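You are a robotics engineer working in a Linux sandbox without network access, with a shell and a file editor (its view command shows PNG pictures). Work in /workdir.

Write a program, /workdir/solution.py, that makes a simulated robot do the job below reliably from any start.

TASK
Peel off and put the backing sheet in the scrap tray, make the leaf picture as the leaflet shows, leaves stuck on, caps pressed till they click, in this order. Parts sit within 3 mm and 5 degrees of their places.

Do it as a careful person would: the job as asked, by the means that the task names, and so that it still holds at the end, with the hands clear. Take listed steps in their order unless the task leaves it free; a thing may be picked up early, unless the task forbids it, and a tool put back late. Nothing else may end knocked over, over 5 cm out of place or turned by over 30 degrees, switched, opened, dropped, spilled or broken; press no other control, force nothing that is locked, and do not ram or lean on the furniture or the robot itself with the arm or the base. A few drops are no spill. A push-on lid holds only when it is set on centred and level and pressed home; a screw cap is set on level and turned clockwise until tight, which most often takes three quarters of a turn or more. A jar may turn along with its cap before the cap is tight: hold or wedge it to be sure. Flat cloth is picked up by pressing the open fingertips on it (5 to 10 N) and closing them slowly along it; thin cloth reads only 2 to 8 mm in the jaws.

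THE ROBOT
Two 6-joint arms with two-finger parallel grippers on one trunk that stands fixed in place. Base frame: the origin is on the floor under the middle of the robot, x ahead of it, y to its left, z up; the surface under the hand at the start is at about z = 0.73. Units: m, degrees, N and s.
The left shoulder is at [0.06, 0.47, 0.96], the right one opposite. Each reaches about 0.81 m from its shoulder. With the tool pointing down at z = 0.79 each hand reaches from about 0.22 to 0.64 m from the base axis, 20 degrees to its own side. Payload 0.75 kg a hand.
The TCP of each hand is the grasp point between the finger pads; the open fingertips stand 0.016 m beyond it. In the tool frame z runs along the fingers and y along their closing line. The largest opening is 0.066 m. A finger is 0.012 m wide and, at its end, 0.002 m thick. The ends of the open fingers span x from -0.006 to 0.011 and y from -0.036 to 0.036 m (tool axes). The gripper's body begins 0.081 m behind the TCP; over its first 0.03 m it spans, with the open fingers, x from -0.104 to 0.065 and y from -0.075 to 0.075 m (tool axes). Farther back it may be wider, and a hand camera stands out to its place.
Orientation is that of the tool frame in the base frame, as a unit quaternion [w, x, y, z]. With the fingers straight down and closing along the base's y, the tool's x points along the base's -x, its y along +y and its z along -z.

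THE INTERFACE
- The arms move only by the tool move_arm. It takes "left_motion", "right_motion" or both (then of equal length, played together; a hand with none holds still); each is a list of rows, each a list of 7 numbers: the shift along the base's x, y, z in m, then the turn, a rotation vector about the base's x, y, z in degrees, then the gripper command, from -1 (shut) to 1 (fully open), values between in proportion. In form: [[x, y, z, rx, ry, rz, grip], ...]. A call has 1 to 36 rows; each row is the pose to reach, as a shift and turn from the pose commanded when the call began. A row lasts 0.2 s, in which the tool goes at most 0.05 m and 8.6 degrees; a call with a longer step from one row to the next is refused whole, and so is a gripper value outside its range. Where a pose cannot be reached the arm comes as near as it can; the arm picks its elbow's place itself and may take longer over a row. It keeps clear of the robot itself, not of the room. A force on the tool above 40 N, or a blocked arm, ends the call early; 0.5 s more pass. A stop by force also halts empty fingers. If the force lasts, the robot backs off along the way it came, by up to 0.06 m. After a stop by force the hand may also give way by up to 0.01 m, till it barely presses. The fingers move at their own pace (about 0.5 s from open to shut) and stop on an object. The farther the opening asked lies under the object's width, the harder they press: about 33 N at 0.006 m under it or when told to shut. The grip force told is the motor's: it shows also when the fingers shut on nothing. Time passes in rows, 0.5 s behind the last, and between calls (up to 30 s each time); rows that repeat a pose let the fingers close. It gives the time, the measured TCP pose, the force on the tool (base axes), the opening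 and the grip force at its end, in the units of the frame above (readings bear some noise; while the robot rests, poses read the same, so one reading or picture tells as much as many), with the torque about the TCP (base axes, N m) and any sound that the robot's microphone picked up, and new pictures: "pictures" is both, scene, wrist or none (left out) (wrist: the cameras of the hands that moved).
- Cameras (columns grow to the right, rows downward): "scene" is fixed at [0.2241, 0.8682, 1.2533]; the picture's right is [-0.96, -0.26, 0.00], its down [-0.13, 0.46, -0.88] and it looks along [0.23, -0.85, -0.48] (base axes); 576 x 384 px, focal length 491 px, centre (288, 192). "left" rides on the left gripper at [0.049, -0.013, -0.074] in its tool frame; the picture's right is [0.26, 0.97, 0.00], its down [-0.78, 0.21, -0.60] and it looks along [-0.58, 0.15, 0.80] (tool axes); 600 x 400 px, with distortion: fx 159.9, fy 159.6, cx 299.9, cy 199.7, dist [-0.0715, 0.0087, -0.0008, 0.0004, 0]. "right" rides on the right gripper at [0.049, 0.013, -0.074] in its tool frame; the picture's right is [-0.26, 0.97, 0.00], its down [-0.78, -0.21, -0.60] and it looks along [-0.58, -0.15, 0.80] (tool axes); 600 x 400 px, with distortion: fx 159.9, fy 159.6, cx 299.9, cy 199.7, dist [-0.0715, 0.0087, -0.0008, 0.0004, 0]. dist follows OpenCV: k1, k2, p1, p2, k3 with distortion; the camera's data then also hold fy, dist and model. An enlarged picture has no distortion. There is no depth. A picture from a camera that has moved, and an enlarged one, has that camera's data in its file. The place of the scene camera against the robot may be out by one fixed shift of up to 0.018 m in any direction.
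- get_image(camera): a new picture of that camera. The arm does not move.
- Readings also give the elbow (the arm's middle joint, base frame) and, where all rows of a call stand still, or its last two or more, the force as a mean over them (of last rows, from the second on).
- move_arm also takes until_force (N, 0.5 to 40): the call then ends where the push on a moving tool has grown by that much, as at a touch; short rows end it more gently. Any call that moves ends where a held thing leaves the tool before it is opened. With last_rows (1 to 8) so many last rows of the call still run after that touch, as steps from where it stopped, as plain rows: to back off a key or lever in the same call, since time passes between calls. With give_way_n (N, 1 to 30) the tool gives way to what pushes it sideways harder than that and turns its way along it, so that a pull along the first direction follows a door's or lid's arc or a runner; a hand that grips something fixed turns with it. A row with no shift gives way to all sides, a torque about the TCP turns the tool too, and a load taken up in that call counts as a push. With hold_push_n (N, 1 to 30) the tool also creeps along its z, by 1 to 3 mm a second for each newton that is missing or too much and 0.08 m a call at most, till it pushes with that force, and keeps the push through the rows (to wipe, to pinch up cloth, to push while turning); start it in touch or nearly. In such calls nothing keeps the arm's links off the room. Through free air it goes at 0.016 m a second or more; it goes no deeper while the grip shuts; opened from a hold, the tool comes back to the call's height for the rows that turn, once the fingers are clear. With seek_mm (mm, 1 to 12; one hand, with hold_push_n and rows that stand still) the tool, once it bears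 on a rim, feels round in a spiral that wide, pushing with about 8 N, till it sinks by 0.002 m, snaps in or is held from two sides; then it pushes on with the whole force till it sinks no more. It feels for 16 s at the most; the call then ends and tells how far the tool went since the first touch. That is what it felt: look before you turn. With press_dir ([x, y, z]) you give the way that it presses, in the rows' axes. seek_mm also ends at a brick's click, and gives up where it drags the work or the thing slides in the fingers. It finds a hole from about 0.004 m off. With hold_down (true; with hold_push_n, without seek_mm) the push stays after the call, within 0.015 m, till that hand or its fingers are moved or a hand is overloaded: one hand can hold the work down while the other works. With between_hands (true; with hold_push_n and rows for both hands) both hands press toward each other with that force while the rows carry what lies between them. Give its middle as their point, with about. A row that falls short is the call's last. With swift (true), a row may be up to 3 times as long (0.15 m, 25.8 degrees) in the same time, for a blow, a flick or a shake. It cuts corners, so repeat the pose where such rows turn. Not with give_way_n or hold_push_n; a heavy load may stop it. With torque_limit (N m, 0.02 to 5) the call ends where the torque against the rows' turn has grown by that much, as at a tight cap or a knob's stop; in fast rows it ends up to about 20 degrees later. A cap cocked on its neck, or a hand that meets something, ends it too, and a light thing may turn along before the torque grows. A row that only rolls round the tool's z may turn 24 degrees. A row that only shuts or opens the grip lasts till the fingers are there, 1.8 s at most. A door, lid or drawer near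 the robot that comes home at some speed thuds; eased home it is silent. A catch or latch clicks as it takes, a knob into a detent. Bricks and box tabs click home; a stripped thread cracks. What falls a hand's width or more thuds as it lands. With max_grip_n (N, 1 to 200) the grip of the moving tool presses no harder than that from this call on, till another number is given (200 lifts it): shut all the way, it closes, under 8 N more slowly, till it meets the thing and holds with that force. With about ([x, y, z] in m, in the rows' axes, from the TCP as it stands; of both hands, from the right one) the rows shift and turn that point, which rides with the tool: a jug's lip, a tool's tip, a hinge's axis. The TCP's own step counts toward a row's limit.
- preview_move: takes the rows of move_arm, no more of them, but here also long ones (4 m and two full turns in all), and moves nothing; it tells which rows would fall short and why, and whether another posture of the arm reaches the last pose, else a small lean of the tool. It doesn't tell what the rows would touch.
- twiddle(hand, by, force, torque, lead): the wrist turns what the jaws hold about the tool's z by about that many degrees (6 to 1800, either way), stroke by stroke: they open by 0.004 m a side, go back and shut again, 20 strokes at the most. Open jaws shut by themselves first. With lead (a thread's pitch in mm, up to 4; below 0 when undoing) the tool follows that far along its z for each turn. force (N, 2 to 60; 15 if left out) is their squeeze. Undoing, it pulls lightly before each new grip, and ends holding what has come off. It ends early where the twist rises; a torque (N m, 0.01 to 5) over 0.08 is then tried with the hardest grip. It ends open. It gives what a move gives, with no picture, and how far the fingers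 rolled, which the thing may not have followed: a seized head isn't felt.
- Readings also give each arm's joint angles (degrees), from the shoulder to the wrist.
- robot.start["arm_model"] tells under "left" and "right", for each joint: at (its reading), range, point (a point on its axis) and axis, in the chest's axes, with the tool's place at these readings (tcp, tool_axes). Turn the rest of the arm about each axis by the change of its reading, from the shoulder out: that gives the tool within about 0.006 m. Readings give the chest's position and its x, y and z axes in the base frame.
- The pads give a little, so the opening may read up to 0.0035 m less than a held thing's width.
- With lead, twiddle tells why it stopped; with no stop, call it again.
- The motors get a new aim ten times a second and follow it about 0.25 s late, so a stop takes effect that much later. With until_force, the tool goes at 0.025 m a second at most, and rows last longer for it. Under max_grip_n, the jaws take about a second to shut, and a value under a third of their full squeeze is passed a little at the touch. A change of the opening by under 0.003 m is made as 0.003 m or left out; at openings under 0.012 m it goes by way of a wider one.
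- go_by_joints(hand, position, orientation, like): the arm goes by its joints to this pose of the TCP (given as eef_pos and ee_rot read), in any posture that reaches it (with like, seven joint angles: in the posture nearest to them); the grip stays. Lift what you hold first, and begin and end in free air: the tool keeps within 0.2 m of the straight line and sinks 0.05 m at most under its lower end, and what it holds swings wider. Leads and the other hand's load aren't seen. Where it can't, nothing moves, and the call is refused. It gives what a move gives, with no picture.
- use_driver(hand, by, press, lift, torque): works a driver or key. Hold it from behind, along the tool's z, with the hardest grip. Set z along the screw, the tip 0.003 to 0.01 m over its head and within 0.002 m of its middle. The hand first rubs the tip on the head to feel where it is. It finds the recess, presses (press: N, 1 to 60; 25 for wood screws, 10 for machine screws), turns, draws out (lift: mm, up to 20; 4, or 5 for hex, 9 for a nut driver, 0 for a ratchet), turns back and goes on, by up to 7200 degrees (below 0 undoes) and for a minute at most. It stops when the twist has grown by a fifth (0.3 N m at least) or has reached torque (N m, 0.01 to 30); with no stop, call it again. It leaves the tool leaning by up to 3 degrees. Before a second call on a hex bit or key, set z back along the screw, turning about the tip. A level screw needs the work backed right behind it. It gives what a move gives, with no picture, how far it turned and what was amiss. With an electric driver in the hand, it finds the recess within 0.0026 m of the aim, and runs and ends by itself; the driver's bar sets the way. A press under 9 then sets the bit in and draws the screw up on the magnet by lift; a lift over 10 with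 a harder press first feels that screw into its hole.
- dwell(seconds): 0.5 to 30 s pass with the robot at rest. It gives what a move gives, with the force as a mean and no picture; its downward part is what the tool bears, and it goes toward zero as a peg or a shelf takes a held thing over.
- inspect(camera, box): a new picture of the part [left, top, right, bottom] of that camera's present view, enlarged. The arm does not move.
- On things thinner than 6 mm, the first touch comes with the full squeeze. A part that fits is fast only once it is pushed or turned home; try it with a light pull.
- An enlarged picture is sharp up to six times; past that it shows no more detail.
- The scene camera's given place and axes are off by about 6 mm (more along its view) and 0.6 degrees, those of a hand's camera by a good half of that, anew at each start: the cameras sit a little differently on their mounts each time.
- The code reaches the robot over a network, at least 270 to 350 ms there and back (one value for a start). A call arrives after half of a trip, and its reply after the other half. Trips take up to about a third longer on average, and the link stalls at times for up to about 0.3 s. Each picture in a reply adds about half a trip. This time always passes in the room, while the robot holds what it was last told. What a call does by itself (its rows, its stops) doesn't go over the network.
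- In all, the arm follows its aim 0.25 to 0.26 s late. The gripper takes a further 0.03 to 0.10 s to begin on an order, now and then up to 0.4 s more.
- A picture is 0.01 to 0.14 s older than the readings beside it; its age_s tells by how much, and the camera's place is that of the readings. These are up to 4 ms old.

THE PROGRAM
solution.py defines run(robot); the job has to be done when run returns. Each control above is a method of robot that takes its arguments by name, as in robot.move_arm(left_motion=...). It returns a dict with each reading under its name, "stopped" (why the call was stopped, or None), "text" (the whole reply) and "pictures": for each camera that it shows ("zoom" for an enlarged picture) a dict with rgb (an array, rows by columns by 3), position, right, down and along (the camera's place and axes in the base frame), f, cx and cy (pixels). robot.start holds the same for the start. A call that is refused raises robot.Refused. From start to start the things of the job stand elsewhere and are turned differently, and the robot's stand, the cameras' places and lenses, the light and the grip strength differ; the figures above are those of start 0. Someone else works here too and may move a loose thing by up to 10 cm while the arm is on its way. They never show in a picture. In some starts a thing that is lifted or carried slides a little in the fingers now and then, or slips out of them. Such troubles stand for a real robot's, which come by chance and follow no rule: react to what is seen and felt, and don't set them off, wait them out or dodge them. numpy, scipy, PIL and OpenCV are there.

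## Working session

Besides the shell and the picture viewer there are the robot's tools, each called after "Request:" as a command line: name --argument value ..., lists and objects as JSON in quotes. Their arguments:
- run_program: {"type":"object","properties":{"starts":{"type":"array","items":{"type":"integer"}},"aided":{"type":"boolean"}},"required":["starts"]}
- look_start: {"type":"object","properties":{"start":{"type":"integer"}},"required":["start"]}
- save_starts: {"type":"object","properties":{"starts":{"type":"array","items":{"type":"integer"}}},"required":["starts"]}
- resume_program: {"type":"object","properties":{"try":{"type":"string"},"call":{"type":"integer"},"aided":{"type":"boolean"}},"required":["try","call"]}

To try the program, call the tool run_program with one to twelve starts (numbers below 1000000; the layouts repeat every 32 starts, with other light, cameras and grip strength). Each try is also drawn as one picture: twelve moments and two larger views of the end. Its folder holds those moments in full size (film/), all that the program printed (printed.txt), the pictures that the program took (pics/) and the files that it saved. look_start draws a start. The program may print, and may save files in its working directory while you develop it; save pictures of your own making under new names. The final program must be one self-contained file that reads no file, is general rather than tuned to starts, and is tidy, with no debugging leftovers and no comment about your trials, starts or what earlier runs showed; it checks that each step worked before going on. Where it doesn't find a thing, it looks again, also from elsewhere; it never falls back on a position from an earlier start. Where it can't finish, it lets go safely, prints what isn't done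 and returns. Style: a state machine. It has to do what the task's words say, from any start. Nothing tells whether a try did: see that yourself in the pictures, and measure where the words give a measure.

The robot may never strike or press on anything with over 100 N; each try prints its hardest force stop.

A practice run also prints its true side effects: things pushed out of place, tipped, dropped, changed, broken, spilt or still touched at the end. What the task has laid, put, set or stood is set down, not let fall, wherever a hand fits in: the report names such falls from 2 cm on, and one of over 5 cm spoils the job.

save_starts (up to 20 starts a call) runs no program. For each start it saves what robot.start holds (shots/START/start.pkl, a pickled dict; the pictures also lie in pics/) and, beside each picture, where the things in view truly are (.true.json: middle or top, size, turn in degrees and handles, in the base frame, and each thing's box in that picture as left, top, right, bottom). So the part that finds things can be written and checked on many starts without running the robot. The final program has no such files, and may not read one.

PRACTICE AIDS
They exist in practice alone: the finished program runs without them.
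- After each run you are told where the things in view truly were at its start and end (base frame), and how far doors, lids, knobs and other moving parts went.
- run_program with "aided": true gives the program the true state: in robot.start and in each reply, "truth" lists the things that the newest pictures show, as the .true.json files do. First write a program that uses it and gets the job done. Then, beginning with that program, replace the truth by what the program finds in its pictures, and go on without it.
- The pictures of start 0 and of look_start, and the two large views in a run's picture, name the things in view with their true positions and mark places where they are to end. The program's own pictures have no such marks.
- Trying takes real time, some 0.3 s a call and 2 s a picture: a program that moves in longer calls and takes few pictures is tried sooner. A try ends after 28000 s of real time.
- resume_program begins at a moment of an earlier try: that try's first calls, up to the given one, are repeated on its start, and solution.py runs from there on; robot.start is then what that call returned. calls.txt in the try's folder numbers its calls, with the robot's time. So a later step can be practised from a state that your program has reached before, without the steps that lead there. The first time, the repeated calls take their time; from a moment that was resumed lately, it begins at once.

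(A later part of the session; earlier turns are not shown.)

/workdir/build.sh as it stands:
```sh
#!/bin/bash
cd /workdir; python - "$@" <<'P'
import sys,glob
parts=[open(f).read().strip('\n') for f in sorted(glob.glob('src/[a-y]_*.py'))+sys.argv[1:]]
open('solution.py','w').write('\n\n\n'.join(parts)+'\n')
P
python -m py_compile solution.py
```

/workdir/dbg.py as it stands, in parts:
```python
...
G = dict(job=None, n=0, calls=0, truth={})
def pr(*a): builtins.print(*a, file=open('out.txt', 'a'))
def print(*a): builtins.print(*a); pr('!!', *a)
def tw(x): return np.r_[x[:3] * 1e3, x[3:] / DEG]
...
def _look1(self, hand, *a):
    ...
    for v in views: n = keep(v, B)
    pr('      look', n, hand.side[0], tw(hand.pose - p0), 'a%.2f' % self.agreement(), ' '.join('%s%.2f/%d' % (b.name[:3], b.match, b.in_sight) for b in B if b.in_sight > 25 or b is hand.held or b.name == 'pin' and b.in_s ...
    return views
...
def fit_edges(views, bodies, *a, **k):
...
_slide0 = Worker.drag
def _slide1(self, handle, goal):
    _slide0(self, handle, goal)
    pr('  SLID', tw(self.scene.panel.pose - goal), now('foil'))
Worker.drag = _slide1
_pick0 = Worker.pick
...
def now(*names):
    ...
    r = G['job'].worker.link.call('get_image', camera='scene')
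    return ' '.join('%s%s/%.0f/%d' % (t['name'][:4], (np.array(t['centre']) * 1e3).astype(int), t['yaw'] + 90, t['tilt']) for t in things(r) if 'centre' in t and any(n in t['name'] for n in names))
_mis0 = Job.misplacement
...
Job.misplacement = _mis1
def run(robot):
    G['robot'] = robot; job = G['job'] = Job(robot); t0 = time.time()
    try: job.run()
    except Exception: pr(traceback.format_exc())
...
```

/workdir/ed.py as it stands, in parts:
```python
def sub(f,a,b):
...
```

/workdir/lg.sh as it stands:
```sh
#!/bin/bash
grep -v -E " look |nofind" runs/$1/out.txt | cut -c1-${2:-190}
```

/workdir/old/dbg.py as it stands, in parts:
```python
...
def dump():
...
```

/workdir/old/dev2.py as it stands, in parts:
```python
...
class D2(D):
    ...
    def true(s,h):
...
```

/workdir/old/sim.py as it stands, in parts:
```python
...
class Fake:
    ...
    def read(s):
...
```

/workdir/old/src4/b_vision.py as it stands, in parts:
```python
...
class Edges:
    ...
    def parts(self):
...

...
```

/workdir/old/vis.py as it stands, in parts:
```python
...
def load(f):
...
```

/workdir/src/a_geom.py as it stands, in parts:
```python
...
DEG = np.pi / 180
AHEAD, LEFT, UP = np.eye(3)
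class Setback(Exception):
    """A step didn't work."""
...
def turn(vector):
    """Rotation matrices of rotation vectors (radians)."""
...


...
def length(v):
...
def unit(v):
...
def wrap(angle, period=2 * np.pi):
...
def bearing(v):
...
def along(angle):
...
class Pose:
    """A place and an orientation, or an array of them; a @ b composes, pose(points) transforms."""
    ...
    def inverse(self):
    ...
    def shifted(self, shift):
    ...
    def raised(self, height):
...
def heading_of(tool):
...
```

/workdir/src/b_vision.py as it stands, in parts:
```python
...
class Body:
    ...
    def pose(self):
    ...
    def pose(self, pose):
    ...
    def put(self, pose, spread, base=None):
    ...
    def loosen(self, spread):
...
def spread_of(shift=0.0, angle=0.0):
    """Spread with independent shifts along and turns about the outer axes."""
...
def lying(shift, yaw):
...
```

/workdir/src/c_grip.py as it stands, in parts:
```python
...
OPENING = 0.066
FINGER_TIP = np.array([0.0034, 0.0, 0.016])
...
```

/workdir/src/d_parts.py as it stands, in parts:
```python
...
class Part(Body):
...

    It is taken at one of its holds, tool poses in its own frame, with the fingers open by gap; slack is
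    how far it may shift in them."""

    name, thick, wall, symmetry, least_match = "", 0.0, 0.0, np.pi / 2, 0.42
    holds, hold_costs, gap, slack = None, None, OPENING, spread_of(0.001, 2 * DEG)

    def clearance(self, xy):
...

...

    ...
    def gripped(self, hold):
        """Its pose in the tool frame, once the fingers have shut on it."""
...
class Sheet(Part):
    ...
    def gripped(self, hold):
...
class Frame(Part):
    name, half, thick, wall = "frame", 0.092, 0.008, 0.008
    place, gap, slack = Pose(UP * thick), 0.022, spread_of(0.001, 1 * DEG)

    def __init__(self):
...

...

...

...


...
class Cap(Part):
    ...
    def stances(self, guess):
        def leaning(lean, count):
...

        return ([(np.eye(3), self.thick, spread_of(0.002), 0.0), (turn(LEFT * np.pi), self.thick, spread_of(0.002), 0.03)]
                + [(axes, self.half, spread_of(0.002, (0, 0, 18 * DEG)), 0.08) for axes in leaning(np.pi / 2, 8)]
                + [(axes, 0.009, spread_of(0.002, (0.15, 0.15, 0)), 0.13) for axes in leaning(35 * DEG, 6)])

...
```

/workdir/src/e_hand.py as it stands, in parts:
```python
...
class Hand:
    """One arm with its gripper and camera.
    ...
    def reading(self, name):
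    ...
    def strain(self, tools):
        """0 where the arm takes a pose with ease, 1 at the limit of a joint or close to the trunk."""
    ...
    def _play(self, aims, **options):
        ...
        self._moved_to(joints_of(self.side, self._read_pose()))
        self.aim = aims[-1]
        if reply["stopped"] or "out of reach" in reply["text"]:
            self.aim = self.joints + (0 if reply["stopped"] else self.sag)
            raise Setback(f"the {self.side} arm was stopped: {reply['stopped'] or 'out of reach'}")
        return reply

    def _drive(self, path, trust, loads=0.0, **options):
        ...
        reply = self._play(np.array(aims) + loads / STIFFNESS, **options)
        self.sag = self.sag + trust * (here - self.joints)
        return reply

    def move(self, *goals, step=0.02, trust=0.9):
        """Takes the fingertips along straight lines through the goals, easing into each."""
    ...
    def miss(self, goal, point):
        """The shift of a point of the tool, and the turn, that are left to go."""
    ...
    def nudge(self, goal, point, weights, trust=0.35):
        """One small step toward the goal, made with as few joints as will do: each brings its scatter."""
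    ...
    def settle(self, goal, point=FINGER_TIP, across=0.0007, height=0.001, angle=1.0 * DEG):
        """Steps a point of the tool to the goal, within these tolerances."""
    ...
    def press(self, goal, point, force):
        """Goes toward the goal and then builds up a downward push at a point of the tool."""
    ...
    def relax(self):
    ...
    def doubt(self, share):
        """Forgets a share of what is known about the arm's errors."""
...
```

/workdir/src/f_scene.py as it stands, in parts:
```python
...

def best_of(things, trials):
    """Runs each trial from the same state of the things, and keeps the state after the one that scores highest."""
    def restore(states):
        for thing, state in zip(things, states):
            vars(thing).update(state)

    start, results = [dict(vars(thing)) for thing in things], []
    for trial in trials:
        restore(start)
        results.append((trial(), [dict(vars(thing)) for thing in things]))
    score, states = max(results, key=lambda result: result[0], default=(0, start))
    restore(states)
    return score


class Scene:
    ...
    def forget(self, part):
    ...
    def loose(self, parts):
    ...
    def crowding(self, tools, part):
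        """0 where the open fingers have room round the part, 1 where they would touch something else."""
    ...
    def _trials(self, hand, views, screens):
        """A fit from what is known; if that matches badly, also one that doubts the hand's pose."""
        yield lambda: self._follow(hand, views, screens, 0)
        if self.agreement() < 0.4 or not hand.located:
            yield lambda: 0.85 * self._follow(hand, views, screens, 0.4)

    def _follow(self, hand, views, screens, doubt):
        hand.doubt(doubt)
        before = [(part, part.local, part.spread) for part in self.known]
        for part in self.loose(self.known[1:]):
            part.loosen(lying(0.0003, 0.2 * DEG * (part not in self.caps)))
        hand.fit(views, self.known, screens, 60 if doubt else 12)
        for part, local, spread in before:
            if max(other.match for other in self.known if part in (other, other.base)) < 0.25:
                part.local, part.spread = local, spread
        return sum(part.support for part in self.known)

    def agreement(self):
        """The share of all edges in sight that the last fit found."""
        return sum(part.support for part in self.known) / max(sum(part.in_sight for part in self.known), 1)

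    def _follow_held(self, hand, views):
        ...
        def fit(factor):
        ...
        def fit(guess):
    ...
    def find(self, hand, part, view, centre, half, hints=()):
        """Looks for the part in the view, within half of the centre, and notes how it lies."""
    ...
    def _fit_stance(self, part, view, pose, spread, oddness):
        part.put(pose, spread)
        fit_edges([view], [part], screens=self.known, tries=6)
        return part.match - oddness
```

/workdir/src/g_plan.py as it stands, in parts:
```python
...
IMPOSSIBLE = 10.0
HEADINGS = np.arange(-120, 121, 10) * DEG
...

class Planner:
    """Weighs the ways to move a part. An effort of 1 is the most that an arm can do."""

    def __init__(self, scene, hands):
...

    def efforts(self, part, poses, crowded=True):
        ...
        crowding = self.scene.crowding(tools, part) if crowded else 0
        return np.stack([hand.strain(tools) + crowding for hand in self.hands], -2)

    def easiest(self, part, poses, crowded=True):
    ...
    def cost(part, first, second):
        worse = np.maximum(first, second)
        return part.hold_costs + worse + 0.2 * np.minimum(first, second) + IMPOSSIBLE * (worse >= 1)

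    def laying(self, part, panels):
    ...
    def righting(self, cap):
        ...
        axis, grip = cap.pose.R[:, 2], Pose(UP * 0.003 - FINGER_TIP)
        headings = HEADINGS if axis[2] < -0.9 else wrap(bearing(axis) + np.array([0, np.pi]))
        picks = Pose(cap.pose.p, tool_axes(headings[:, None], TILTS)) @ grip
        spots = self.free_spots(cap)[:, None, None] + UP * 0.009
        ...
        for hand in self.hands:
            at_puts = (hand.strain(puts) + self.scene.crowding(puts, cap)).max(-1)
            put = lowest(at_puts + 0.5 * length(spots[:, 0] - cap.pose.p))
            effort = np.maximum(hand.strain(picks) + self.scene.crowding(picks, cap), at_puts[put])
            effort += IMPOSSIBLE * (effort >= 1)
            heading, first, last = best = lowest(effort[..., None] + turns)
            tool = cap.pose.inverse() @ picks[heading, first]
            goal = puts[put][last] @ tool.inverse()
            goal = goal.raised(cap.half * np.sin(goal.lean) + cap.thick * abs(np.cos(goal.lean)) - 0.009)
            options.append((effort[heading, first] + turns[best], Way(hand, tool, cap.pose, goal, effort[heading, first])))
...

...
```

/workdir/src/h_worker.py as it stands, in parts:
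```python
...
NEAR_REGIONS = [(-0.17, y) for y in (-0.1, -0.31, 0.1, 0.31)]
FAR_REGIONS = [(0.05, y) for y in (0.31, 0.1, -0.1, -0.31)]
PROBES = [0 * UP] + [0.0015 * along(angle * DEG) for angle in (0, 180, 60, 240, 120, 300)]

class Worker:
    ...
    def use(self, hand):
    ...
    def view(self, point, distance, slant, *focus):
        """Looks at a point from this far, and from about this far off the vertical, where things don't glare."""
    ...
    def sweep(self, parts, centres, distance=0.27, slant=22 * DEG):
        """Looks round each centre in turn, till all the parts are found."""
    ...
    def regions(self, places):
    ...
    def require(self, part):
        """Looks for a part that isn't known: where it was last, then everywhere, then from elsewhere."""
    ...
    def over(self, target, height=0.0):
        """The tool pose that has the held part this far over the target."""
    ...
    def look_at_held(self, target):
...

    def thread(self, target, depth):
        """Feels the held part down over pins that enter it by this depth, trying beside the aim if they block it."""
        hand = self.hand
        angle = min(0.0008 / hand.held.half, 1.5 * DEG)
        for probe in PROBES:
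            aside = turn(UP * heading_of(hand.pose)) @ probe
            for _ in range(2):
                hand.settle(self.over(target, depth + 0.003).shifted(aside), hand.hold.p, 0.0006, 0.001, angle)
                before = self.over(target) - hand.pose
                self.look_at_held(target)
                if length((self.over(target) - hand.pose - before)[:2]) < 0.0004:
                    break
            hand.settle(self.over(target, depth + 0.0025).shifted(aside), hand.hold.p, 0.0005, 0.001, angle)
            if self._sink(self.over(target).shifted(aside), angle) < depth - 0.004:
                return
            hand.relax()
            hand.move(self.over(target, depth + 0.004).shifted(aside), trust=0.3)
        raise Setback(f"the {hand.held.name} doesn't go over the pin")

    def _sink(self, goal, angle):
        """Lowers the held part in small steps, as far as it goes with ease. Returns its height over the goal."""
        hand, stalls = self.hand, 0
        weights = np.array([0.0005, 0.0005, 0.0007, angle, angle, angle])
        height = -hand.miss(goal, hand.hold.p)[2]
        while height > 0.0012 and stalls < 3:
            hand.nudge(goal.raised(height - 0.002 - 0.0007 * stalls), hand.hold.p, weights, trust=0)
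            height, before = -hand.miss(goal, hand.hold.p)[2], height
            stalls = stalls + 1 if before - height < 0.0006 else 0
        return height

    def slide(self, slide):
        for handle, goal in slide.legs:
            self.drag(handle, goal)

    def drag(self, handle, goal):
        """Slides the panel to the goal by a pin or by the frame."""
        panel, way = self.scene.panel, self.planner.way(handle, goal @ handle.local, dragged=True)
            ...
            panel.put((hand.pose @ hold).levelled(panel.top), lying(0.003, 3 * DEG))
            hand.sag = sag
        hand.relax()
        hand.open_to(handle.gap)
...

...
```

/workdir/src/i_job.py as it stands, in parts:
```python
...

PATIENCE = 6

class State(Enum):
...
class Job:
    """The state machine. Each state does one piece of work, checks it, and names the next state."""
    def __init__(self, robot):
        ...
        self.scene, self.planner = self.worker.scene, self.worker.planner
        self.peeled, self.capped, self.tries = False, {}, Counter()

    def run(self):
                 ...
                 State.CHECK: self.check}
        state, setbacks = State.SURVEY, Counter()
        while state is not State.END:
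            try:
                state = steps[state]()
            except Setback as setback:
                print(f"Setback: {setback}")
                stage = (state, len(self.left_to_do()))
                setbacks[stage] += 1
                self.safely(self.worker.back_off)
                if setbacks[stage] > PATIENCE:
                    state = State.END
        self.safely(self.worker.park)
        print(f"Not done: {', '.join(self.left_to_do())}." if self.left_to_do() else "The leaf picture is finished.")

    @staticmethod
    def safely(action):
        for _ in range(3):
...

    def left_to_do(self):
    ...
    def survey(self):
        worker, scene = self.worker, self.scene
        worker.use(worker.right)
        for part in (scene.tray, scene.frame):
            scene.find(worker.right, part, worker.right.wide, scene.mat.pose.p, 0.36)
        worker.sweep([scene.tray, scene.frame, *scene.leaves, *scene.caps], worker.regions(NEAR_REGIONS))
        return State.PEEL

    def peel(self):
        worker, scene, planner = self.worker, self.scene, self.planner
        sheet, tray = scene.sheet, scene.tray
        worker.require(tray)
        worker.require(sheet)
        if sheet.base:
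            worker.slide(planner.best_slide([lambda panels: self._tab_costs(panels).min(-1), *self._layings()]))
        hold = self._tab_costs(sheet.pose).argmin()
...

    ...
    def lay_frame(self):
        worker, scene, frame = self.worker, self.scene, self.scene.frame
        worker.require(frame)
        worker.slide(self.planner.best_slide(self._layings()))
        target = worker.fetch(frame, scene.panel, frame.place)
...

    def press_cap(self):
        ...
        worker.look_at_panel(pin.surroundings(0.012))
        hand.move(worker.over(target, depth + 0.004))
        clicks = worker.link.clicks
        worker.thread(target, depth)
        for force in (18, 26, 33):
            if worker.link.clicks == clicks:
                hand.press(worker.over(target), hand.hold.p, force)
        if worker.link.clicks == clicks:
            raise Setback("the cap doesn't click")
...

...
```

```bash
cd /workdir; for r in 036_start11 037_start11 037_start3 038_start1 038_start23; do echo == $r; grep -E "REACH_FOR.* (cap|frame) |sink|press (18|26|33)|doesn't go" runs/$r/out.txt | cut -c1-120 | sed 's/REACH_FOR c[0-9]* t[0-9.]*//' ; done; python - <<'E'
import pickle
s=pickle.load(open('/workdir/shots/0/start.pkl','rb'))
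for j in s['arm_model']['left']['joints'] if 'joints' in s['arm_model']['left'] else s['arm_model']['left'].items(): print(j)
E
```

```text
== 036_start11
   frame left cost 0.03 tilt 0>0 head 4>2 to [-2. -4. 14.] y-0 l0
    sink True 3 [ 0.4  0.2 17.6  0.  -0.   0.2] [-0.4  0.1 10.1  0.1  0.2  0.1]
   cap right cost 13.27 tilt 42>-30 head 92>-40 to [-138. -264.    7.] y138 l18
   cap right cost 13.27 tilt 42>-30 head 92>-40 to [-138. -264.    7.] y138 l18
   cap right cost 13.27 tilt 42>-30 head 92>-40 to [-138. -264.    7.] y138 l18
   cap right cost 13.27 tilt 42>-30 head 92>-40 to [-138. -264.    7.] y138 l18
   cap right cost 13.27 tilt 42>-30 head 92>-40 to [-138. -264.    7.] y138 l18
   cap right cost 13.27 tilt 42>-30 head 92>-40 to [-138. -264.    7.] y138 l18
== 037_start11
   frame left cost 0.04 tilt 0>0 head 4>3 to [-42. -41.  14.] y0 l0
    sink 14 [ 0.3  0.1 17.5 -0.1 -0.2 -0.1] [ 0.2 -0.4  1.  -0.1 -0.3  0. ]
   cap left cost 0.04 tilt -6>-6 head -30>-38 to [-126.   41.   20.] y-40 l0
    sink 11 [ 0.2  0.1  9.2 -0.2  0.3 -0.2] [-0.1  0.2  1.4 -0.2  0.5 -0.2]
     press 18 [-0.9  0.5 -0.6  0.2  0.1 -0. ] [3.5, -2.8, 18.8]
   cap right cost 0.09 tilt -6>-6 head 0>-18 to [-125. -125.   20.] y-20 l0
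   cap right cost 0.11 tilt -18>-30 head -59>-40 to [-138. -231.    7.] y137 l15
   cap right cost 0.09 tilt -6>-6 head -10>-18 to [-126. -123.   20.] y-20 l0
   cap right cost 0.25 tilt -18>-30 head -63>-40 to [-138. -231.    7.] y141 l20
   cap right cost 0.09 tilt -6>-6 head -10>-18 to [-126. -123.   20.] y-20 l0
   cap right cost 0.09 tilt -6>-30 head -11>-40 to [-138. -231.    6.] y151 l10
   cap right cost 0.09 tilt -6>-6 head -10>-18 to [-125. -123.   20.] y-20 l0
    sink 9 [ 0.3 -0.3  9.5  0.1 -0.   0.1] [-0.3  0.1  1.3  0.3  0.1 -0. ]
     press 18 [-1.  -0.5 -0.9 -0.2  0.1  0. ] [-3.1, -5.5, 22.7]
   cap left cost 0.20 tilt -24>-24 head 0>62 to [41. 42. 20.] y60 l0
    sink 7 [ 0.2 -0.   9.3 -0.2  0.7 -0.4] [ 0.5 -0.8  1.4 -0.2  0.9 -0.3]
     press 18 [-0.5  0.   0.5  0.2 -0.3 -0.3] [-5.9, 0.6, 11.0]
   frame left cost 0.04 tilt 0>0 head 2>2 to [-60. 120.  14.] y0 l0
   cap left cost 0.04 tilt -6>-6 head -20>-28 to [22. 39. 20.] y-30 l0
    sink 3 [0.2 0.2 9.3 0.2 0.9 0.3] [ 0.7 -0.2  8.8  0.1  0.7  0. ]
    sink 10 [ 0.4 -0.7 10.2  0.  -0.3 -0.1] [ 0.3 -0.5  0.5  0.1 -0.4 -0.2]
     press 18 [ 0.8 -0.4  0.5 -0.3 -0.6  0. ] [8.8, -6.4, 7.3]
     press 26 [-0.7  1.  -2.4  0.3  0.  -0.3] [-9.1, 6.9, 27.2]
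   frame left cost 0.03 tilt 0>0 head 3>2 to [-0. -0. 14.] y0 l0
   frame left cost 0.03 tilt 0>0 head 2>2 to [-0. -0. 14.] y0 l0
== 037_start3
   frame left cost 0.06 tilt 6>6 head -1>-3 to [-32.  29.  14.] y1 l0
    sink 17 [ 0.4  0.2 17.6 -0.1  0.   0. ] [ 0.1  0.3  0.5 -0.1  0.2  0.2]
   cap left cost 0.00 tilt 0>0 head -20>-33 to [-116.  111.   20.] y-29 l0
    sink 6 [-0.2  0.1  9.1  0.6  0.6 -0.4] [ 1.  -0.4  1.2  0.5  0.3  0.1]
     press 18 [ 0.5  0.1  0.4 -0.5 -0.3  0.3] [5.1, -3.0, 10.2]
   cap right cost 0.41 tilt 36>36 head -40>47 to [-114.  -55.   20.] y51 l0
   cap right cost 0.09 tilt -30>42 head -50>-60 to [-162. -297.    8.] y-161 l108
   cap right cost 0.44 tilt 36>36 head -40>47 to [-114.  -55.   20.] y51 l0
   cap right cost 0.09 tilt -30>42 head -60>-60 to [-186. -264.    8.] y-157 l108
   cap right cost 0.44 tilt 36>36 head -40>47 to [-114.  -55.   20.] y51 l0
   cap left cost 0.41 tilt 36>36 head -50>-53 to [ 53. 113.  20.] y-50 l0
    sink 5 [ 0.2 -0.1  9.7  0.2  0.4 -0.5] [ 0.7  0.1  6.3 -0.2  0.5  0.5]
    sink 5 [-0.4  0.   9.7  0.2 -0.4  0.5] [ 0.1  0.8  6.  -0.  -0.5  0.6]
    sink 5 [ 0.3 -0.2  9.6  0.2  0.4 -0.4] [ 0.1 -0.3  6.5 -0.1  0.9  0.1]
    sink 5 [ 0.2 -0.2  9.9  0.5 -0.3  0.5] [-0.2 -2.3  8.8 -0.4 -0.7  0.5]
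    sink 13 [ 0.   0.4  9.3  0.4 -0.  -0.2] [0.2 0.2 1.2 0.1 0.1 0.7]
     press 18 [-0.7  0.6 -1.3  0.2  0.2  0.2] [-6.0, 2.3, 21.0]
   cap left cost 0.67 tilt 12>12 head 0>-10 to [-210.   99.    5.] y-7 l0
   cap left cost 0.04 tilt 6>6 head -40>-43 to [-116.  -55.   20.] y-40 l0
    sink 8 [-0.  -0.2 10.2 -0.1  0.2 -0.1] [-0.8  0.3  0.9  0.1  0.4 -0.1]
     press 18 [-1.1  0.5 -1.8 -0.1  0.  -0.1] [5.8, -5.6, 12.6]
   frame left cost 0.06 tilt 6>6 head -3>-3 to [-60. 160.  14.] y-0 l0
   cap right cost 0.00 tilt 0>0 head 50>50 to [-210. -165.    5.] y53 l0
   cap left cost 0.12 tilt 18>18 head -60>-33 to [22. 79. 20.] y-30 l0
    sink 7 [ 0.  -0.1 10.  -0.4 -0.9  0.1] [ 0.3  0.6  1.2 -0.1 -0.9  0.4]
     press 18 [ 0.5  0.4 -1.4 -0.1  0.   0.4] [6.8, -2.8, 19.7]
   frame left cost 0.24 tilt 18>18 head -3>-3 to [-0.  0. 14.] y-0 l0
   frame left cost 0.19 tilt 24>24 head -4>-3 to [-0.  0. 14.] y-0 l0
   frame left cost 0.19 tilt 24>24 head -4>-3 to [-0.  0. 14.] y-0 l0
== 038_start1
   frame left cost 0.12 tilt 12>12 head 4>0 to [-37.  34.  14.] y-1 l0
   frame left cost 0.75 tilt -0>0 head 94>-90 to [-38.  33.  14.] y-91 l0
    sink 12 [ 0.2  0.2 17.5 -0.   0.2  0. ] [ 0.7 -0.2  6.6 -0.3 -0.1 -0.1]
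   cap left cost 0.04 tilt -6>-6 head -30>-50 to [-119.  118.   20.] y-51 l0
   cap right cost 0.04 tilt 6>6 head 30>50 to [-123.  -48.   20.] y49 l0
    sink 5 [ 0.1  0.4  9.7  0.1 -0.   0.1] [ 1.3  1.3  8.3  0.5 -0.4 -0.2]
    sink 5 [-0.2 -0.2  9.6  0.7 -0.8 -0.1] [ 1.2  2.3  8.1  1.4 -1.2 -0. ]
    sink 6 [-0.  -0.   9.1 -0.3  0.2 -0.1] [ 0.   0.2  2.7 -0.4  0.2 -0.1]
     press 18 [-1.5 -1.  -0.1 -0.2  0.   0.4] [-5.8, -6.6, 23.4]
   cap left cost 0.13 tilt -6>-6 head 50>40 to [-118.  119.   20.] y39 l0
   cap left cost 0.19 tilt -12>-12 head -90>-80 to [-117.  119.   20.] y-81 l0
    sink 11 [ 0.4 -0.1  9.7  0.6 -0.1 -0.1] [ 0.   0.6  1.1  0.8  0.1 -0.1]
     press 18 [-0.7  1.1 -0.2 -0.4 -0.  -0.1] [3.6, -4.3, 7.6]
   cap left cost 0.40 tilt -30>-30 head 70>90 to [ 48. 114.  20.] y88 l0
    sink 8 [-0.2  0.2  9.5  0.2 -0.3  0.4] [ 0.3  0.1  2.  -0.  -0.9  0.5]
     press 18 [ 0.4  0.4  0.  -0.1 -0.1  0.1] [-2.0, 0.9, 21.9]
   frame left cost 0.12 tilt 12>12 head -0>2 to [-60. 160.  14.] y-0 l0
   cap left cost 0.30 tilt -24>-24 head 60>92 to [22. 78. 20.] y90 l0
    sink 10 [-0.1  0.2  9.3 -0.1 -1.2  0.1] [ 0.3 -0.5  2.9 -0.6 -0.6  0.6]
     press 18 [ 0.8 -0.5  1.2 -0.1  0.   0.3] [5.6, -2.9, 20.7]
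   frame left cost 0.50 tilt 24>24 head -88>-88 to [-0.  0. 14.] y-90 l0
   frame left cost 0.52 tilt 24>24 head -89>-88 to [-0.  0. 14.] y-90 l0
   frame left cost 0.51 tilt 24>24 head -88>-88 to [-0.  0. 14.] y-90 l0
== 038_start23
   frame left cost 0.11 tilt 12>12 head 6>4 to [-39.  36.  14.] y0 l0
    sink 14 [-0.1  0.2 17.5  0.3  0.1  0. ] [ 0.5 -0.8  0.6 -0.2  0.  -0.2]
   cap left cost 0.09 tilt -6>-30 head 3>40 to [-186.   99.    8.] y-144 l66
   cap left cost 0.09 tilt 42>-30 head 40>40 to [-186.   99.    7.] y-144 l18
   cap left cost 0.00 tilt 0>0 head -50>-36 to [-121.  118.   20.] y-40 l0
    sink 9 [ 0.3  0.1 10.   0.7  0.3 -0.4] [ 1.1 -0.9  7.5  0.3 -0.1 -0.2]
    sink 4 [-0.2  0.1  9.4 -0.9 -0.7 -0. ] [ 0.9 -1.1  8.4 -1.  -1.1 -0.2]
    sink 10 [ 1.1 -0.7  9.3  0.4  0.3 -0.1] [ 0.5 -0.8  2.3  0.3  0.5  0.1]
     press 18 [-0.7  0.1  0.1 -0.1 -0.1 -0.2] [-1.6, 0.6, 21.4]
   cap right cost 0.04 tilt 6>6 head 30>54 to [-121.  -48.   20.] y50 l0
    sink 3 [ 0.   0.1  9.7  0.3 -0.3  0.2] [ 0.2  0.9  9.1  0.5 -0.4  0.2]
    sink 5 [ 0.3 -0.2  9.6  0.5 -0.7  0.2] [ 1.1  1.6  9.   1.1 -0.9  0.2]
    sink 10 [ 0.3  0.2  9.7 -0.4  0.5 -0.2] [-0.4  0.3  3.6 -0.4  0.7 -0.3]
    sink 5 [-0.1  0.2  9.8  0.7  0.1 -0.2] [ 0.1  0.6  8.9  0.7 -0.1  0.2]
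    sink 3 [ 0.1  0.   9.2 -0.4 -0.4 -0.2] [ 0.1  1.2  9.2 -0.2 -0.6 -0.1]
    sink 7 [ 0.   0.2 10.   0.2  0.5 -0.2] [ 0.5  0.8  3.6  0.   0.5 -0.2]
    sink 3 [-0.1  0.2  9.9 -0.  -0.6 -0.3] [ 1.1  1.3  9.3  0.3 -1.1 -0.1]
!! Setback: the cap doesn't go over the pin
   cap left cost 0.34 tilt 18>18 head -90>-37 to [ 46. 118.  20.] y-40 l0
    sink 10 [ 0.6  0.6  8.8  0.1 -0.4  0.2] [-0.   0.4  1.6 -0.1  0.   0.3]
     press 18 [ 0.2  0.9 -0.9  0.2 -0.1  0.2] [-10.0, 6.4, 22.2]
   cap right cost 0.83 tilt 18>18 head 90>90 to [-162. -330.    5.] y86 l0
   cap right cost 0.04 tilt 6>6 head 30>53 to [-121.  -46.   20.] y49 l0
    sink 4 [-0.2  0.1 10.1 -0.3  0.4 -0.2] [-0.   0.9  8.5 -0.2  0.3  0. ]
    sink 4 [ 0.   0.4  9.8  0.6 -0.1  0.1] [ 2.3  1.   8.4  0.8 -0.7  0.2]
    sink 13 [ 0.2  0.  10.  -0.3  0.3  0.1] [ 0.4  0.8  2.9 -0.2  0.4  0.1]
     press 18 [-1.2 -0.2 -1.2  0.  -0.2 -0.1] [-3.6, -6.5, 18.9]
   frame left cost 0.31 tilt 30>30 head -87>-86 to [-60. -40.  14.] y-90 l0
   cap right cost 0.18 tilt 18>18 head -20>53 to [  19. -127.   20.] y50 l0
    sink 10 [-0.1 -0.1  9.7  0.6 -0.8 -0.1] [ 0.8  0.6  1.7  0.7 -0.7 -0.2]
     press 18 [ 0.4 -0.5 -0.8  0.1  0.2 -0.1] [-10.0, -8.6, 21.5]
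   frame left cost 0.53 tilt 30>30 head -86>-86 to [ 0. -0. 14.] y-90 l0
   frame left cost 0.54 tilt 36>36 head 4>4 to [ 0. -0. 14.] y-0 l0
('at', [42.09, 12.78, 0.0, 82.41, 0.07, 85.51, 41.92])
('range', [[-175.0, 175.0], [-104.0, 70.0], [0.0, 0.0], [2.0, 178.0], [-175.0, 175.0], [-105.0, 126.0], [-175.0, 175.0]])
('point', [[0.06, 0.47, -0.048], [0.06, 0.47, 0.0], [0.06, 0.47, 0.0], [0.1523, 0.3866, 0.2794], [0.3002, 0.2531, 0.2613], [0.3741, 0.1863, 0.2523], [0.373, 0.1871, 0.1475]])
('axis', [[0.0, 0.0, -1.0], [0.6703, 0.7421, 0.0], [0.0, 0.0, 0.0], [0.6703, 0.7421, 0.0], [-0.7391, 0.6675, 0.0904], [0.6702, 0.7422, -0.0013], [0.0099, -0.0072, 0.9999]])
('slides', [False, False, False, False, False, False, False])
('tcp', [0.3722, 0.1878, 0.0525])
('tool_axes', [[-1.0, 0.0021, 0.0091], [0.0021, 1.0, 0.0071], [-0.0091, 0.0072, -0.9999]])
```

```bash
cd /workdir; ./lg.sh 038_start12 200 | grep -n -E "find cap|PRESS|REACH_FOR.* cap|Setback" | head -40; grep -n -B3 "l3[0-9] \|l4[0-9] \|l2[0-9] " runs/038_start12/out.txt | cut -c1-150 | head -20; python - <<'E'
import json
for s in (12,29,4,28,6):
    T=json.load(open(f'/workdir/shots/{s}/pics/000_scene.true.json'))
    T=T.get('things',T) if isinstance(T,dict) else T
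    print(s,[(t['name'][:12],[round(c,3) for c in t['centre']],t.get('tilt')) for t in T if 'cap' in t['name'] or 'foil' in t['name']])
E
```

```text
7:    find cap 0.74/53 [-243. -312.   -1.] y-6 l40 1.8s
8:    find cap 0.68/48 [-190. -272.    5.] y-2 l0 3.1s
12:    find cap 0.79/43 [-250.  175.   -4.] y-2 l0 1.1s
13:    find cap 0.91/50 [-166.  326.    5.] y-2 l0 1.8s
55:PRESS_CAP c332 t469.6 
56:  REACH_FOR c332 t469.6 cap right cost 11.13 tilt -18>24 head 6>-40 to [-138. -231.    5.] y-50 l2
57:!! Setback: no hand can take the cap where it should go
59:PRESS_CAP c333 t473.9 
60:  REACH_FOR c333 t473.9 cap right cost 11.13 tilt -18>24 head 6>-40 to [-138. -231.    5.] y-50 l2
61:!! Setback: no hand can take the cap where it should go
63:PRESS_CAP c334 t476.7 
64:  REACH_FOR c334 t476.7 cap right cost 11.13 tilt -18>24 head 6>-40 to [-138. -231.    5.] y-50 l2
65:!! Setback: no hand can take the cap where it should go
67:PRESS_CAP c335 t479.6 
68:  REACH_FOR c335 t479.6 cap right cost 11.13 tilt -18>24 head 6>-40 to [-138. -231.    5.] y-50 l2
69:!! Setback: no hand can take the cap where it should go
71:PRESS_CAP c336 t482.5 
72:  REACH_FOR c336 t482.5 cap right cost 11.13 tilt -18>24 head 6>-40 to [-138. -231.    5.] y-50 l2
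73:!! Setback: no hand can take the cap where it should go
75:PRESS_CAP c337 t485.4 
76:  REACH_FOR c337 t485.4 cap right cost 11.13 tilt -18>24 head 6>-40 to [-138. -231.    5.] y-50 l2
77:!! Setback: no hand can take the cap where it should go
79:PRESS_CAP c338 t488.2 
80:!! Setback: a cap won't stand upright
12-      look 6 r [ 4.   1.   1.3 -0.  -0.3 -0.1] a0.70 mat0.90/109 pan0.94/75 scr0.83/155 fra0.61/100 ora0.34/106 pur0.50/62 
13-      nofind red leaf  3.4s
14-      nofind green leaf  3.5s
15:    find cap 0.74/53 [-243. -312.   -1.] y-6 l40 1.8s
12 [('corner cap', [0.21, 0.247, 0.736], 0), ('corner cap', [0.294, 0.398, 0.745], 0), ('corner cap', [0.216, -0.24, 0.739], 34), ('corner cap', [0.27, -0.2, 0.745], 0), ('foil panel', [0.46, 0.072, 0.751], 0)]
29 [('corner cap', [0.216, 0.108, 0.739], 34), ('corner cap', [0.258, 0.312, 0.745], 0), ('corner cap', [0.217, -0.178, 0.736], 0), ('corner cap', [0.317, -0.305, 0.745], 0), ('foil panel', [0.46, -0.028, 0.751], 0)]
4 [('corner cap', [0.368, 0.451, 0.736], 180), ('corner cap', [0.261, 0.036, 0.736], 0), ('corner cap', [0.29, -0.169, 0.745], 0), ('corner cap', [0.263, -0.034, 0.737], 88), ('foil panel', [0.51, 0.072, 0.751], 0)]
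28 [('corner cap', [0.275, 0.188, 0.745], 0), ('corner cap', [0.229, 0.309, 0.745], 0), ('corner cap', [0.248, -0.301, 0.745], 0), ('corner cap', [0.206, -0.113, 0.736], 180), ('foil panel', [0.46, -0.028, 0.751], 0)]
6 [('corner cap', [0.334, 0.213, 0.745], 0), ('corner cap', [0.261, 0.114, 0.737], 88), ('corner cap', [0.262, -0.044, 0.736], 0), ('corner cap', [0.287, -0.221, 0.745], 0), ('foil panel', [0.51, 0.022, 0.751], 0)]
```

```bash
cd /workdir; df -h /workdir | tail -1; du -sh runs; cat ed.py; cat > /tmp/e1.py <<'E'
from ed import sub
# parts
sub('d','''    place, gap, slack = Pose(UP * thick), 0.022, spread_of(0.001, 1 * DEG)
''','''    place, gap, slack, least_match = Pose(UP * thick), 0.022, spread_of(0.001, 1 * DEG), 0.56
''')
sub('d','''        return ([(np.eye(3), self.thick, spread_of(0.002), 0.0), (turn(LEFT * np.pi), self.thick, spread_of(0.002), 0.03)]
                + [(axes, self.half, spread_of(0.002, (0, 0, 18 * DEG)), 0.08) for axes in leaning(np.pi / 2, 8)]
''','''        return ([(np.eye(3), self.thick, lying(0.002, 0), 0.0), (turn(LEFT * np.pi), self.thick, lying(0.002, 0), 0.03)]
                + [(axes, self.half, lying(0.002, 18 * DEG), 0.08) for axes in leaning(np.pi / 2, 8)]
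''')
# hand
sub('e','''        self.aim = aims[-1]
        if reply["stopped"] or "out of reach" in reply["text"]:
            self.aim = self.joints + (0 if reply["stopped"] else self.sag)
            raise Setback(f"the {self.side} arm was stopped: {reply['stopped'] or 'out of reach'}")
        return reply
''','''        self.aim = self.joints if reply["stopped"] else aims[-1]
        if reply["stopped"]:
            raise Setback(f"the {self.side} arm was stopped: {reply['stopped']}")
        return reply
''')
sub('e','''        self.sag = self.sag + trust * (here - self.joints)
        return reply
''','''        if "out of reach" in reply["text"]:
            self.aim = self.joints + self.sag
        else:
            self.sag = self.sag + trust * (here - self.joints)
        return reply
''')
# scene
sub('f','''def best_of(things, trials):
    """Runs each trial from the same state of the things, and keeps the state after the one that scores highest."""
    def restore(states):
        for thing, state in zip(things, states):
            vars(thing).update(state)

    start, results = [dict(vars(thing)) for thing in things], []
    for trial in trials:
        restore(start)
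        results.append((trial(), [dict(vars(thing)) for thing in things]))
    score, states = max(results, key=lambda result: result[0], default=(0, start))
    restore(states)
    return score
''','''def snapshot(things):
    return [(thing, dict(vars(thing))) for thing in things]


def restore(states):
    for thing, state in states:
        vars(thing).update(state)


def best_of(things, trials):
    """Runs each trial from the same state of the things, and keeps the state after the one that scores highest."""
    start, results = snapshot(things), []
    for trial in trials:
        restore(start)
        results.append((trial(), snapshot(things)))
    score, states = max(results, key=lambda result: result[0], default=(0, start))
    restore(states)
    return score
''')
sub('f','''        """A fit from what is known; if that matches badly, also one that doubts the hand's pose."""
        yield lambda: self._follow(hand, views, screens, 0)
        if self.agreement() < 0.4 or not hand.located:
            yield lambda: 0.85 * self._follow(hand, views, screens, 0.4)

    def _follow(self, hand, views, screens, doubt):
        hand.doubt(doubt)
        before = [(part, part.local, part.spread) for part in self.known]
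        for part in self.loose(self.known[1:]):
            part.loosen(lying(0.0003, 0.2 * DEG * (part not in self.caps)))
        hand.fit(views, self.known, screens, 60 if doubt else 12)
        for part, local, spread in before:
            if max(other.match for other in self.known if part in (other, other.base)) < 0.25:
                part.local, part.spread = local, spread
        return sum(part.support for part in self.known)

    def agreement(self):
        """The share of all edges in sight that the last fit found."""
        return sum(part.support for part in self.known) / max(sum(part.in_sight for part in self.known), 1)
''','''        """A fit from what is known; if the mat then matches badly, also one that doubts the hand's pose."""
        yield lambda: self._follow(hand, views, screens, 0)
        if not hand.located or (self.mat.in_sight > 40 and self.mat.match < 0.4):
            yield lambda: 0.85 * self._follow(hand, views, screens, 0.4) * (self.mat.match > 0.5)

    def _follow(self, hand, views, screens, doubt):
        """Fits the hand and the known parts. Parts that don't show where they should have no say, and stay."""
        hand.doubt(doubt)
        before, sight = [(part, part.local, part.spread) for part in self.known], snapshot([hand, *views])
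        for part in self.loose(self.known[1:]):
            part.loosen(lying(0.0003, 0.2 * DEG * (part not in self.caps)))
        priors, tries = snapshot(self.known), 60 if doubt else 12
        hand.fit(views, self.known, screens, tries)
        strays = [part for part in self.known
                  if max(other.match for other in self.known if part in (other, other.base)) < 0.25]
        for part, local, spread in before:
            if part in strays:
                part.local, part.spread = local, spread
        if sum(part.in_sight for part in strays) > 40:
            restore(sight + [(part, state) for part, state in priors if part not in strays])
            hand.fit(views, [part for part in self.known if part not in strays], screens + strays, tries)
        return sum(part.support for part in self.known)
''')
sub('f','''        part.put(pose, spread)
        fit_edges([view], [part], screens=self.known, tries=6)
        return part.match - oddness
''','''        """The part may seem a little nearer or farther than it is; if it lies flat, it ends at its true height."""
        sight = unit(pose.p - view.pose.p)
        part.put(pose, np.c_[spread, np.r_[0.003 * sight, 0, 0, 0]])
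        fit_edges([view], [part], screens=self.known, tries=6)
        if not spread[2].any():
            part.put(part.pose.shifted(sight * (pose.p[2] - part.pose.p[2]) / sight[2]), spread * 0.3)
        return part.match - oddness
''')
# planner
sub('g','''    """Weighs the ways to move a part. An effort of 1 is the most that an arm can do."""''',
'''    """Weighs the ways to move a part. An effort of 1 is about the most that an arm can do."""''')
sub('g','''        return np.stack([hand.strain(tools) + crowding for hand in self.hands], -2)
''','''        return np.stack([np.hypot(hand.strain(tools), crowding) for hand in self.hands], -2)
''')
sub('g','''        worse = np.maximum(first, second)
        return part.hold_costs + worse + 0.2 * np.minimum(first, second) + IMPOSSIBLE * (worse >= 1)
''','''        return part.hold_costs + price(np.maximum(first, second)) + 0.2 * np.minimum(first, second)
''')
sub('g','''

class Planner:''','''

def price(effort):
    return effort + 5 * np.maximum(effort - 0.85, 0) + IMPOSSIBLE * (effort > 1.4)


class Planner:''')
sub('g','''        headings = HEADINGS if axis[2] < -0.9 else wrap(bearing(axis) + np.array([0, np.pi]))
''','''        headings = np.r_[HEADINGS, wrap(bearing(axis) + np.array([0, np.pi]))]
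        skews = np.abs(along(headings + np.pi / 2) @ axis)
''')
sub('g','''            at_puts = (hand.strain(puts) + self.scene.crowding(puts, cap)).max(-1)
''','''            at_puts = np.hypot(hand.strain(puts), self.scene.crowding(puts, cap)).max(-1)
''')
sub('g','''            effort = np.maximum(hand.strain(picks) + self.scene.crowding(picks, cap), at_puts[put])
            effort += IMPOSSIBLE * (effort >= 1)
''','''            at_picks = np.hypot(hand.strain(picks), self.scene.crowding(picks, cap))
            effort = price(np.maximum(at_picks, at_puts[put])) + price(3 * skews)[:, None]
''')
sub('g','''            tool = cap.pose.inverse() @ picks[heading, first]
            goal = puts[put][last] @ tool.inverse()
''','''            tool = cap.pose.inverse() @ picks[heading, first]
            goal = puts[put][last] @ cap.gripped(tool.inverse())
''')
# worker
sub('h','''PROBES = [0 * UP] + [0.0015 * along(angle * DEG) for angle in (0, 180, 60, 240, 120, 300)]''',
'''PROBES = [0 * UP] * 2 + [0.0018 * along(angle * DEG) for angle in (180, 60, 300, 0, 240, 120)]''')
a=open('src/h_worker.py').read()
i=a.index('    def thread('); j=a.index('    def slide(')
a=a[:i]+'''    def thread(self, target, depth):
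        """Feels the held part down over pins that enter it by this depth. Returns the tool pose that seats it.

        If they block it, the height at which they do tells how far the pictures err along the line of sight."""
        hand, bias = self.hand, 0 * UP
        angle = min(0.0008 / hand.held.half, 1.5 * DEG)
        for probe in PROBES:
            aside = bias + turn(UP * heading_of(hand.pose)) @ probe
            for _ in range(3):
                hand.settle(self.over(target, depth + 0.004).shifted(aside), hand.hold.p, 0.0006, 0.0012, angle)
                before = self.over(target) - hand.pose
                self.look_at_held(target)
                if length((self.over(target) - hand.pose - before)[:2]) < 0.0004:
                    break
            seated = self.over(target).shifted(aside)
            height = self._sink(seated, angle)
            if height < depth - 0.0023:
                return seated
            sight = target.pose.p - hand.wide.pose.p
            bias = sight / sight[2] * np.clip(bias[2] + height - depth, 0, 0.003)
            hand.relax()
            hand.move(seated.raised(height + 0.004), trust=0.3)
        raise Setback(f"the {hand.held.name} doesn't go over the pin")

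    def _sink(self, goal, angle):
        """Lowers the held part in small steps, as far as it goes with ease. Returns its height over the goal."""
        hand, lead = self.hand, 0.002
        weights = np.array([0.0005, 0.0005, 0.0007, angle, angle, angle])
        height = -hand.miss(goal, hand.hold.p)[2]
        while height > 0.0012 and lead < 0.006:
            hand.nudge(goal.raised(height - lead), hand.hold.p, weights, trust=0)
            height, before = -hand.miss(goal, hand.hold.p)[2], height
            lead = max(lead + 0.0011 - (before - height), 0.002)
        return height

'''+a[j:]
open('src/h_worker.py','w').write(a)
sub('h','''            hand.sag = sag
''','''            handle.loosen(handle.play)
            hand.sag = sag
''')
sub('d','''    holds, hold_costs, gap, slack = None, None, OPENING, spread_of(0.001, 2 * DEG)
''','''    holds, hold_costs, gap, slack, play = None, None, OPENING, spread_of(0.001, 2 * DEG), spread_of()
''')
sub('d','''    how far it may shift in them."""''','''    how far it may shift in them, and play how far on its base."""''')
sub('d','''spread_of(0.001, 1 * DEG), 0.56
''','''spread_of(0.001, 1 * DEG), 0.56
    play = lying(0.001, 0.4 * DEG)
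''')
# job
sub('i','PATIENCE = 6','PATIENCE = 11')
sub('i','''        self.peeled, self.capped, self.tries = False, {}, Counter()
''','''        self.state, self.peeled, self.capped, self.tries = State.SURVEY, False, {}, Counter()
''')
sub('i','''        state, setbacks = State.SURVEY, Counter()
        while state is not State.END:
            try:
                state = steps[state]()
            except Setback as setback:
                print(f"Setback: {setback}")
                stage = (state, len(self.left_to_do()))
                setbacks[stage] += 1
                self.safely(self.worker.back_off)
                if setbacks[stage] > PATIENCE:
                    state = State.END
''','''        while self.state is not State.END:
            try:
                self.state = steps[self.state]()
            except Setback as setback:
                print(f"Setback: {setback}")
                self.state = self.recover()
''')
sub('i','''    @staticmethod
    def safely(''','''    def recover(self):
        """Backs off and tries again; now and then, after a new look at everything."""
        stage = (self.state, len(self.left_to_do()))
        self.tries[stage] += 1
        self.safely(self.worker.back_off)
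        if self.tries[stage] > PATIENCE:
            return State.END
        return State.SURVEY if self.tries[stage] % 4 == 0 else self.state

    @staticmethod
    def safely(''')
sub('i','''        worker.use(worker.right)
        for part in (scene.tray, scene.frame):
            scene.find(worker.right, part, worker.right.wide, scene.mat.pose.p, 0.36)
        worker.sweep([scene.tray, scene.frame, *scene.leaves, *scene.caps], worker.regions(NEAR_REGIONS))
        return State.PEEL
''','''        large, leaves, caps = map(scene.loose, ([scene.tray, scene.frame], scene.leaves, scene.caps))
        for part in large + leaves + caps:
            scene.forget(part)
        for hand in worker.hands:
            hand.located = False
        worker.use(worker.right)
        for part in large:
            scene.find(worker.right, part, worker.right.wide, scene.mat.pose.p, 0.36)
        worker.sweep(large + leaves + caps, worker.regions(NEAR_REGIONS))
        for part in large + leaves:
            worker.require(part)
        return State.PEEL
''')
sub('i','''        sheet, tray = scene.sheet, scene.tray
        worker.require(tray)
''','''        sheet, tray = scene.sheet, scene.tray
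        if self.peeled:
            return State.LEAVES
        worker.require(tray)
''')
sub('i','''        worker.require(frame)
        worker.slide(self''','''        if frame.base:
            return State.CAPS
        worker.require(frame)
        worker.slide(self''')
sub('i','''        worker.thread(target, depth)
        for force in (18, 26, 33):
            if worker.link.clicks == clicks:
                hand.press(worker.over(target), hand.hold.p, force)
''','''        seated = worker.thread(target, depth)
        for force in (18, 26, 33):
            if worker.link.clicks == clicks:
                hand.press(seated, hand.hold.p, force)
''')
sub('i','''        hand.move(worker.over(target, depth + 0.004))
''','''        hand.move(worker.over(target, depth + 0.005))
''')
# debug
sub('dbg.py',''' 'a%.2f' % self.agreement(),''','')
sub('dbg.py','''def run(robot):
    G['robot'] = robot; job = G['job'] = Job(robot); t0 = time.time()
''','''_nudge0 = Hand.nudge
def _nudge1(self, goal, point, weights, trust=0.35):
    j0, s0 = self.joints, self.sag; r = _nudge0(self, goal, point, weights, trust)
    line = '        nudge miss %s want %s got %s sag %s F %s' % (tw(self.miss(goal, point)), np.round((self.aim - s0 - j0) / DEG * 10), np.round((self.joints - j0) / DEG * 10), np.round(self.sag / DEG * 10), self.reading('contact_force'))
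    G.setdefault('nudges', []).append(line)
    if G.get('loud'): pr(line)
    return r
Hand.nudge = _nudge1
_settle0 = Hand.settle
def _settle1(self, goal, point=FINGER_TIP, *a, **k):
    G['nudges'] = ['        start %s joints %s' % (tw(self.miss(goal, point)), self.joints / DEG)]
    try: return _settle0(self, goal, point, *a, **k)
    finally:
        if len(G['nudges']) > 12: pr('      SLOW settle\\n' + '\\n'.join(G['nudges']))
Hand.settle = _settle1
class Saver(pickle.Pickler):
    def persistent_id(self, o):
        if o is G['robot']: return 'ROBOT'
        if isinstance(o, type) and globals().get(o.__name__) is o and o.__module__ == Job.__module__: return o.__name__
        if isinstance(o, State): return 'State.' + o.name
        if isinstance(o, np.ndarray) and o.size > 200000: return 'NONE'
class Loader(pickle.Unpickler):
    def persistent_load(self, name): return G['robot'] if name == 'ROBOT' else None if name == 'NONE' else eval(name)
def saving(name):
    f0 = getattr(Job, name)
    def f1(self):
        import gzip
        with gzip.open('state_%04d.pkl' % G['calls'], 'wb', 1) as f: Saver(f).dump(self)
        return f0(self)
    setattr(Job, name, f1)
for n in ('peel', 'lay_leaf', 'lay_frame', 'press_cap', 'centre_panel'): saving(n)
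def run(robot):
    G['robot'] = robot; t0 = time.time()
    if globals().get('RESUME'):
        import gzip
        job = Loader(gzip.open('/workdir/runs/%s/state_%04d.pkl' % RESUME)).load(); G['calls'] = RESUME[1]
        pr('resumed', job.worker.link.readings['time_s'], robot.start['time_s']); job.worker.link.readings.update(robot.start)
    else: job = Job(robot)
    G['job'] = job
''')
sub('dbg.py','''    _slide0(self, handle, goal)
    pr('  SLID', tw(self.scene.panel.pose - goal), now('foil'))
''','''    G['dragging'] = goal
    try: _slide0(self, handle, goal)
    finally: G['dragging'] = G['loud'] = None
    pr('  SLID', tw(self.scene.panel.pose - goal), now('foil'))
_open0 = Hand.open_to
def _open1(self, gap):
    S = G['job'].scene; d = G.get('dragging') and (gap == 0 or self.opening == 0); p0 = self.pose
    if d: pr('      before fingers', gap, 'believed', tw(S.panel.pose - G['dragging']), 'hand', p0.p * 1e3, now('foil'))
    _open0(self, gap)
    if d: G['loud'] = gap == 0; pr('      after fingers', tw(self.pose - p0), self.gap, now('foil'))
Hand.open_to = _open1
''')
sub('dbg.py',"""(np.array(t['centre']) * 1e3).astype(int)""","""(np.array(t['centre']) * 1e3)""")
E
python /tmp/e1.py && ./build.sh dbg.py && grep -n "agreement" -r src dbg.py
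```

```text
/dev/vda        252G  3.7G   78G   5% /
1.8G	runs
def sub(f,a,b):
    f='/workdir/'+f if '.' in f else __import__('glob').glob('/workdir/src/%s_*.py'%f)[0]
    s=open(f).read(); assert s.count(a)==1,(f,a,s.count(a)); open(f,'w').write(s.replace(a,b))
```

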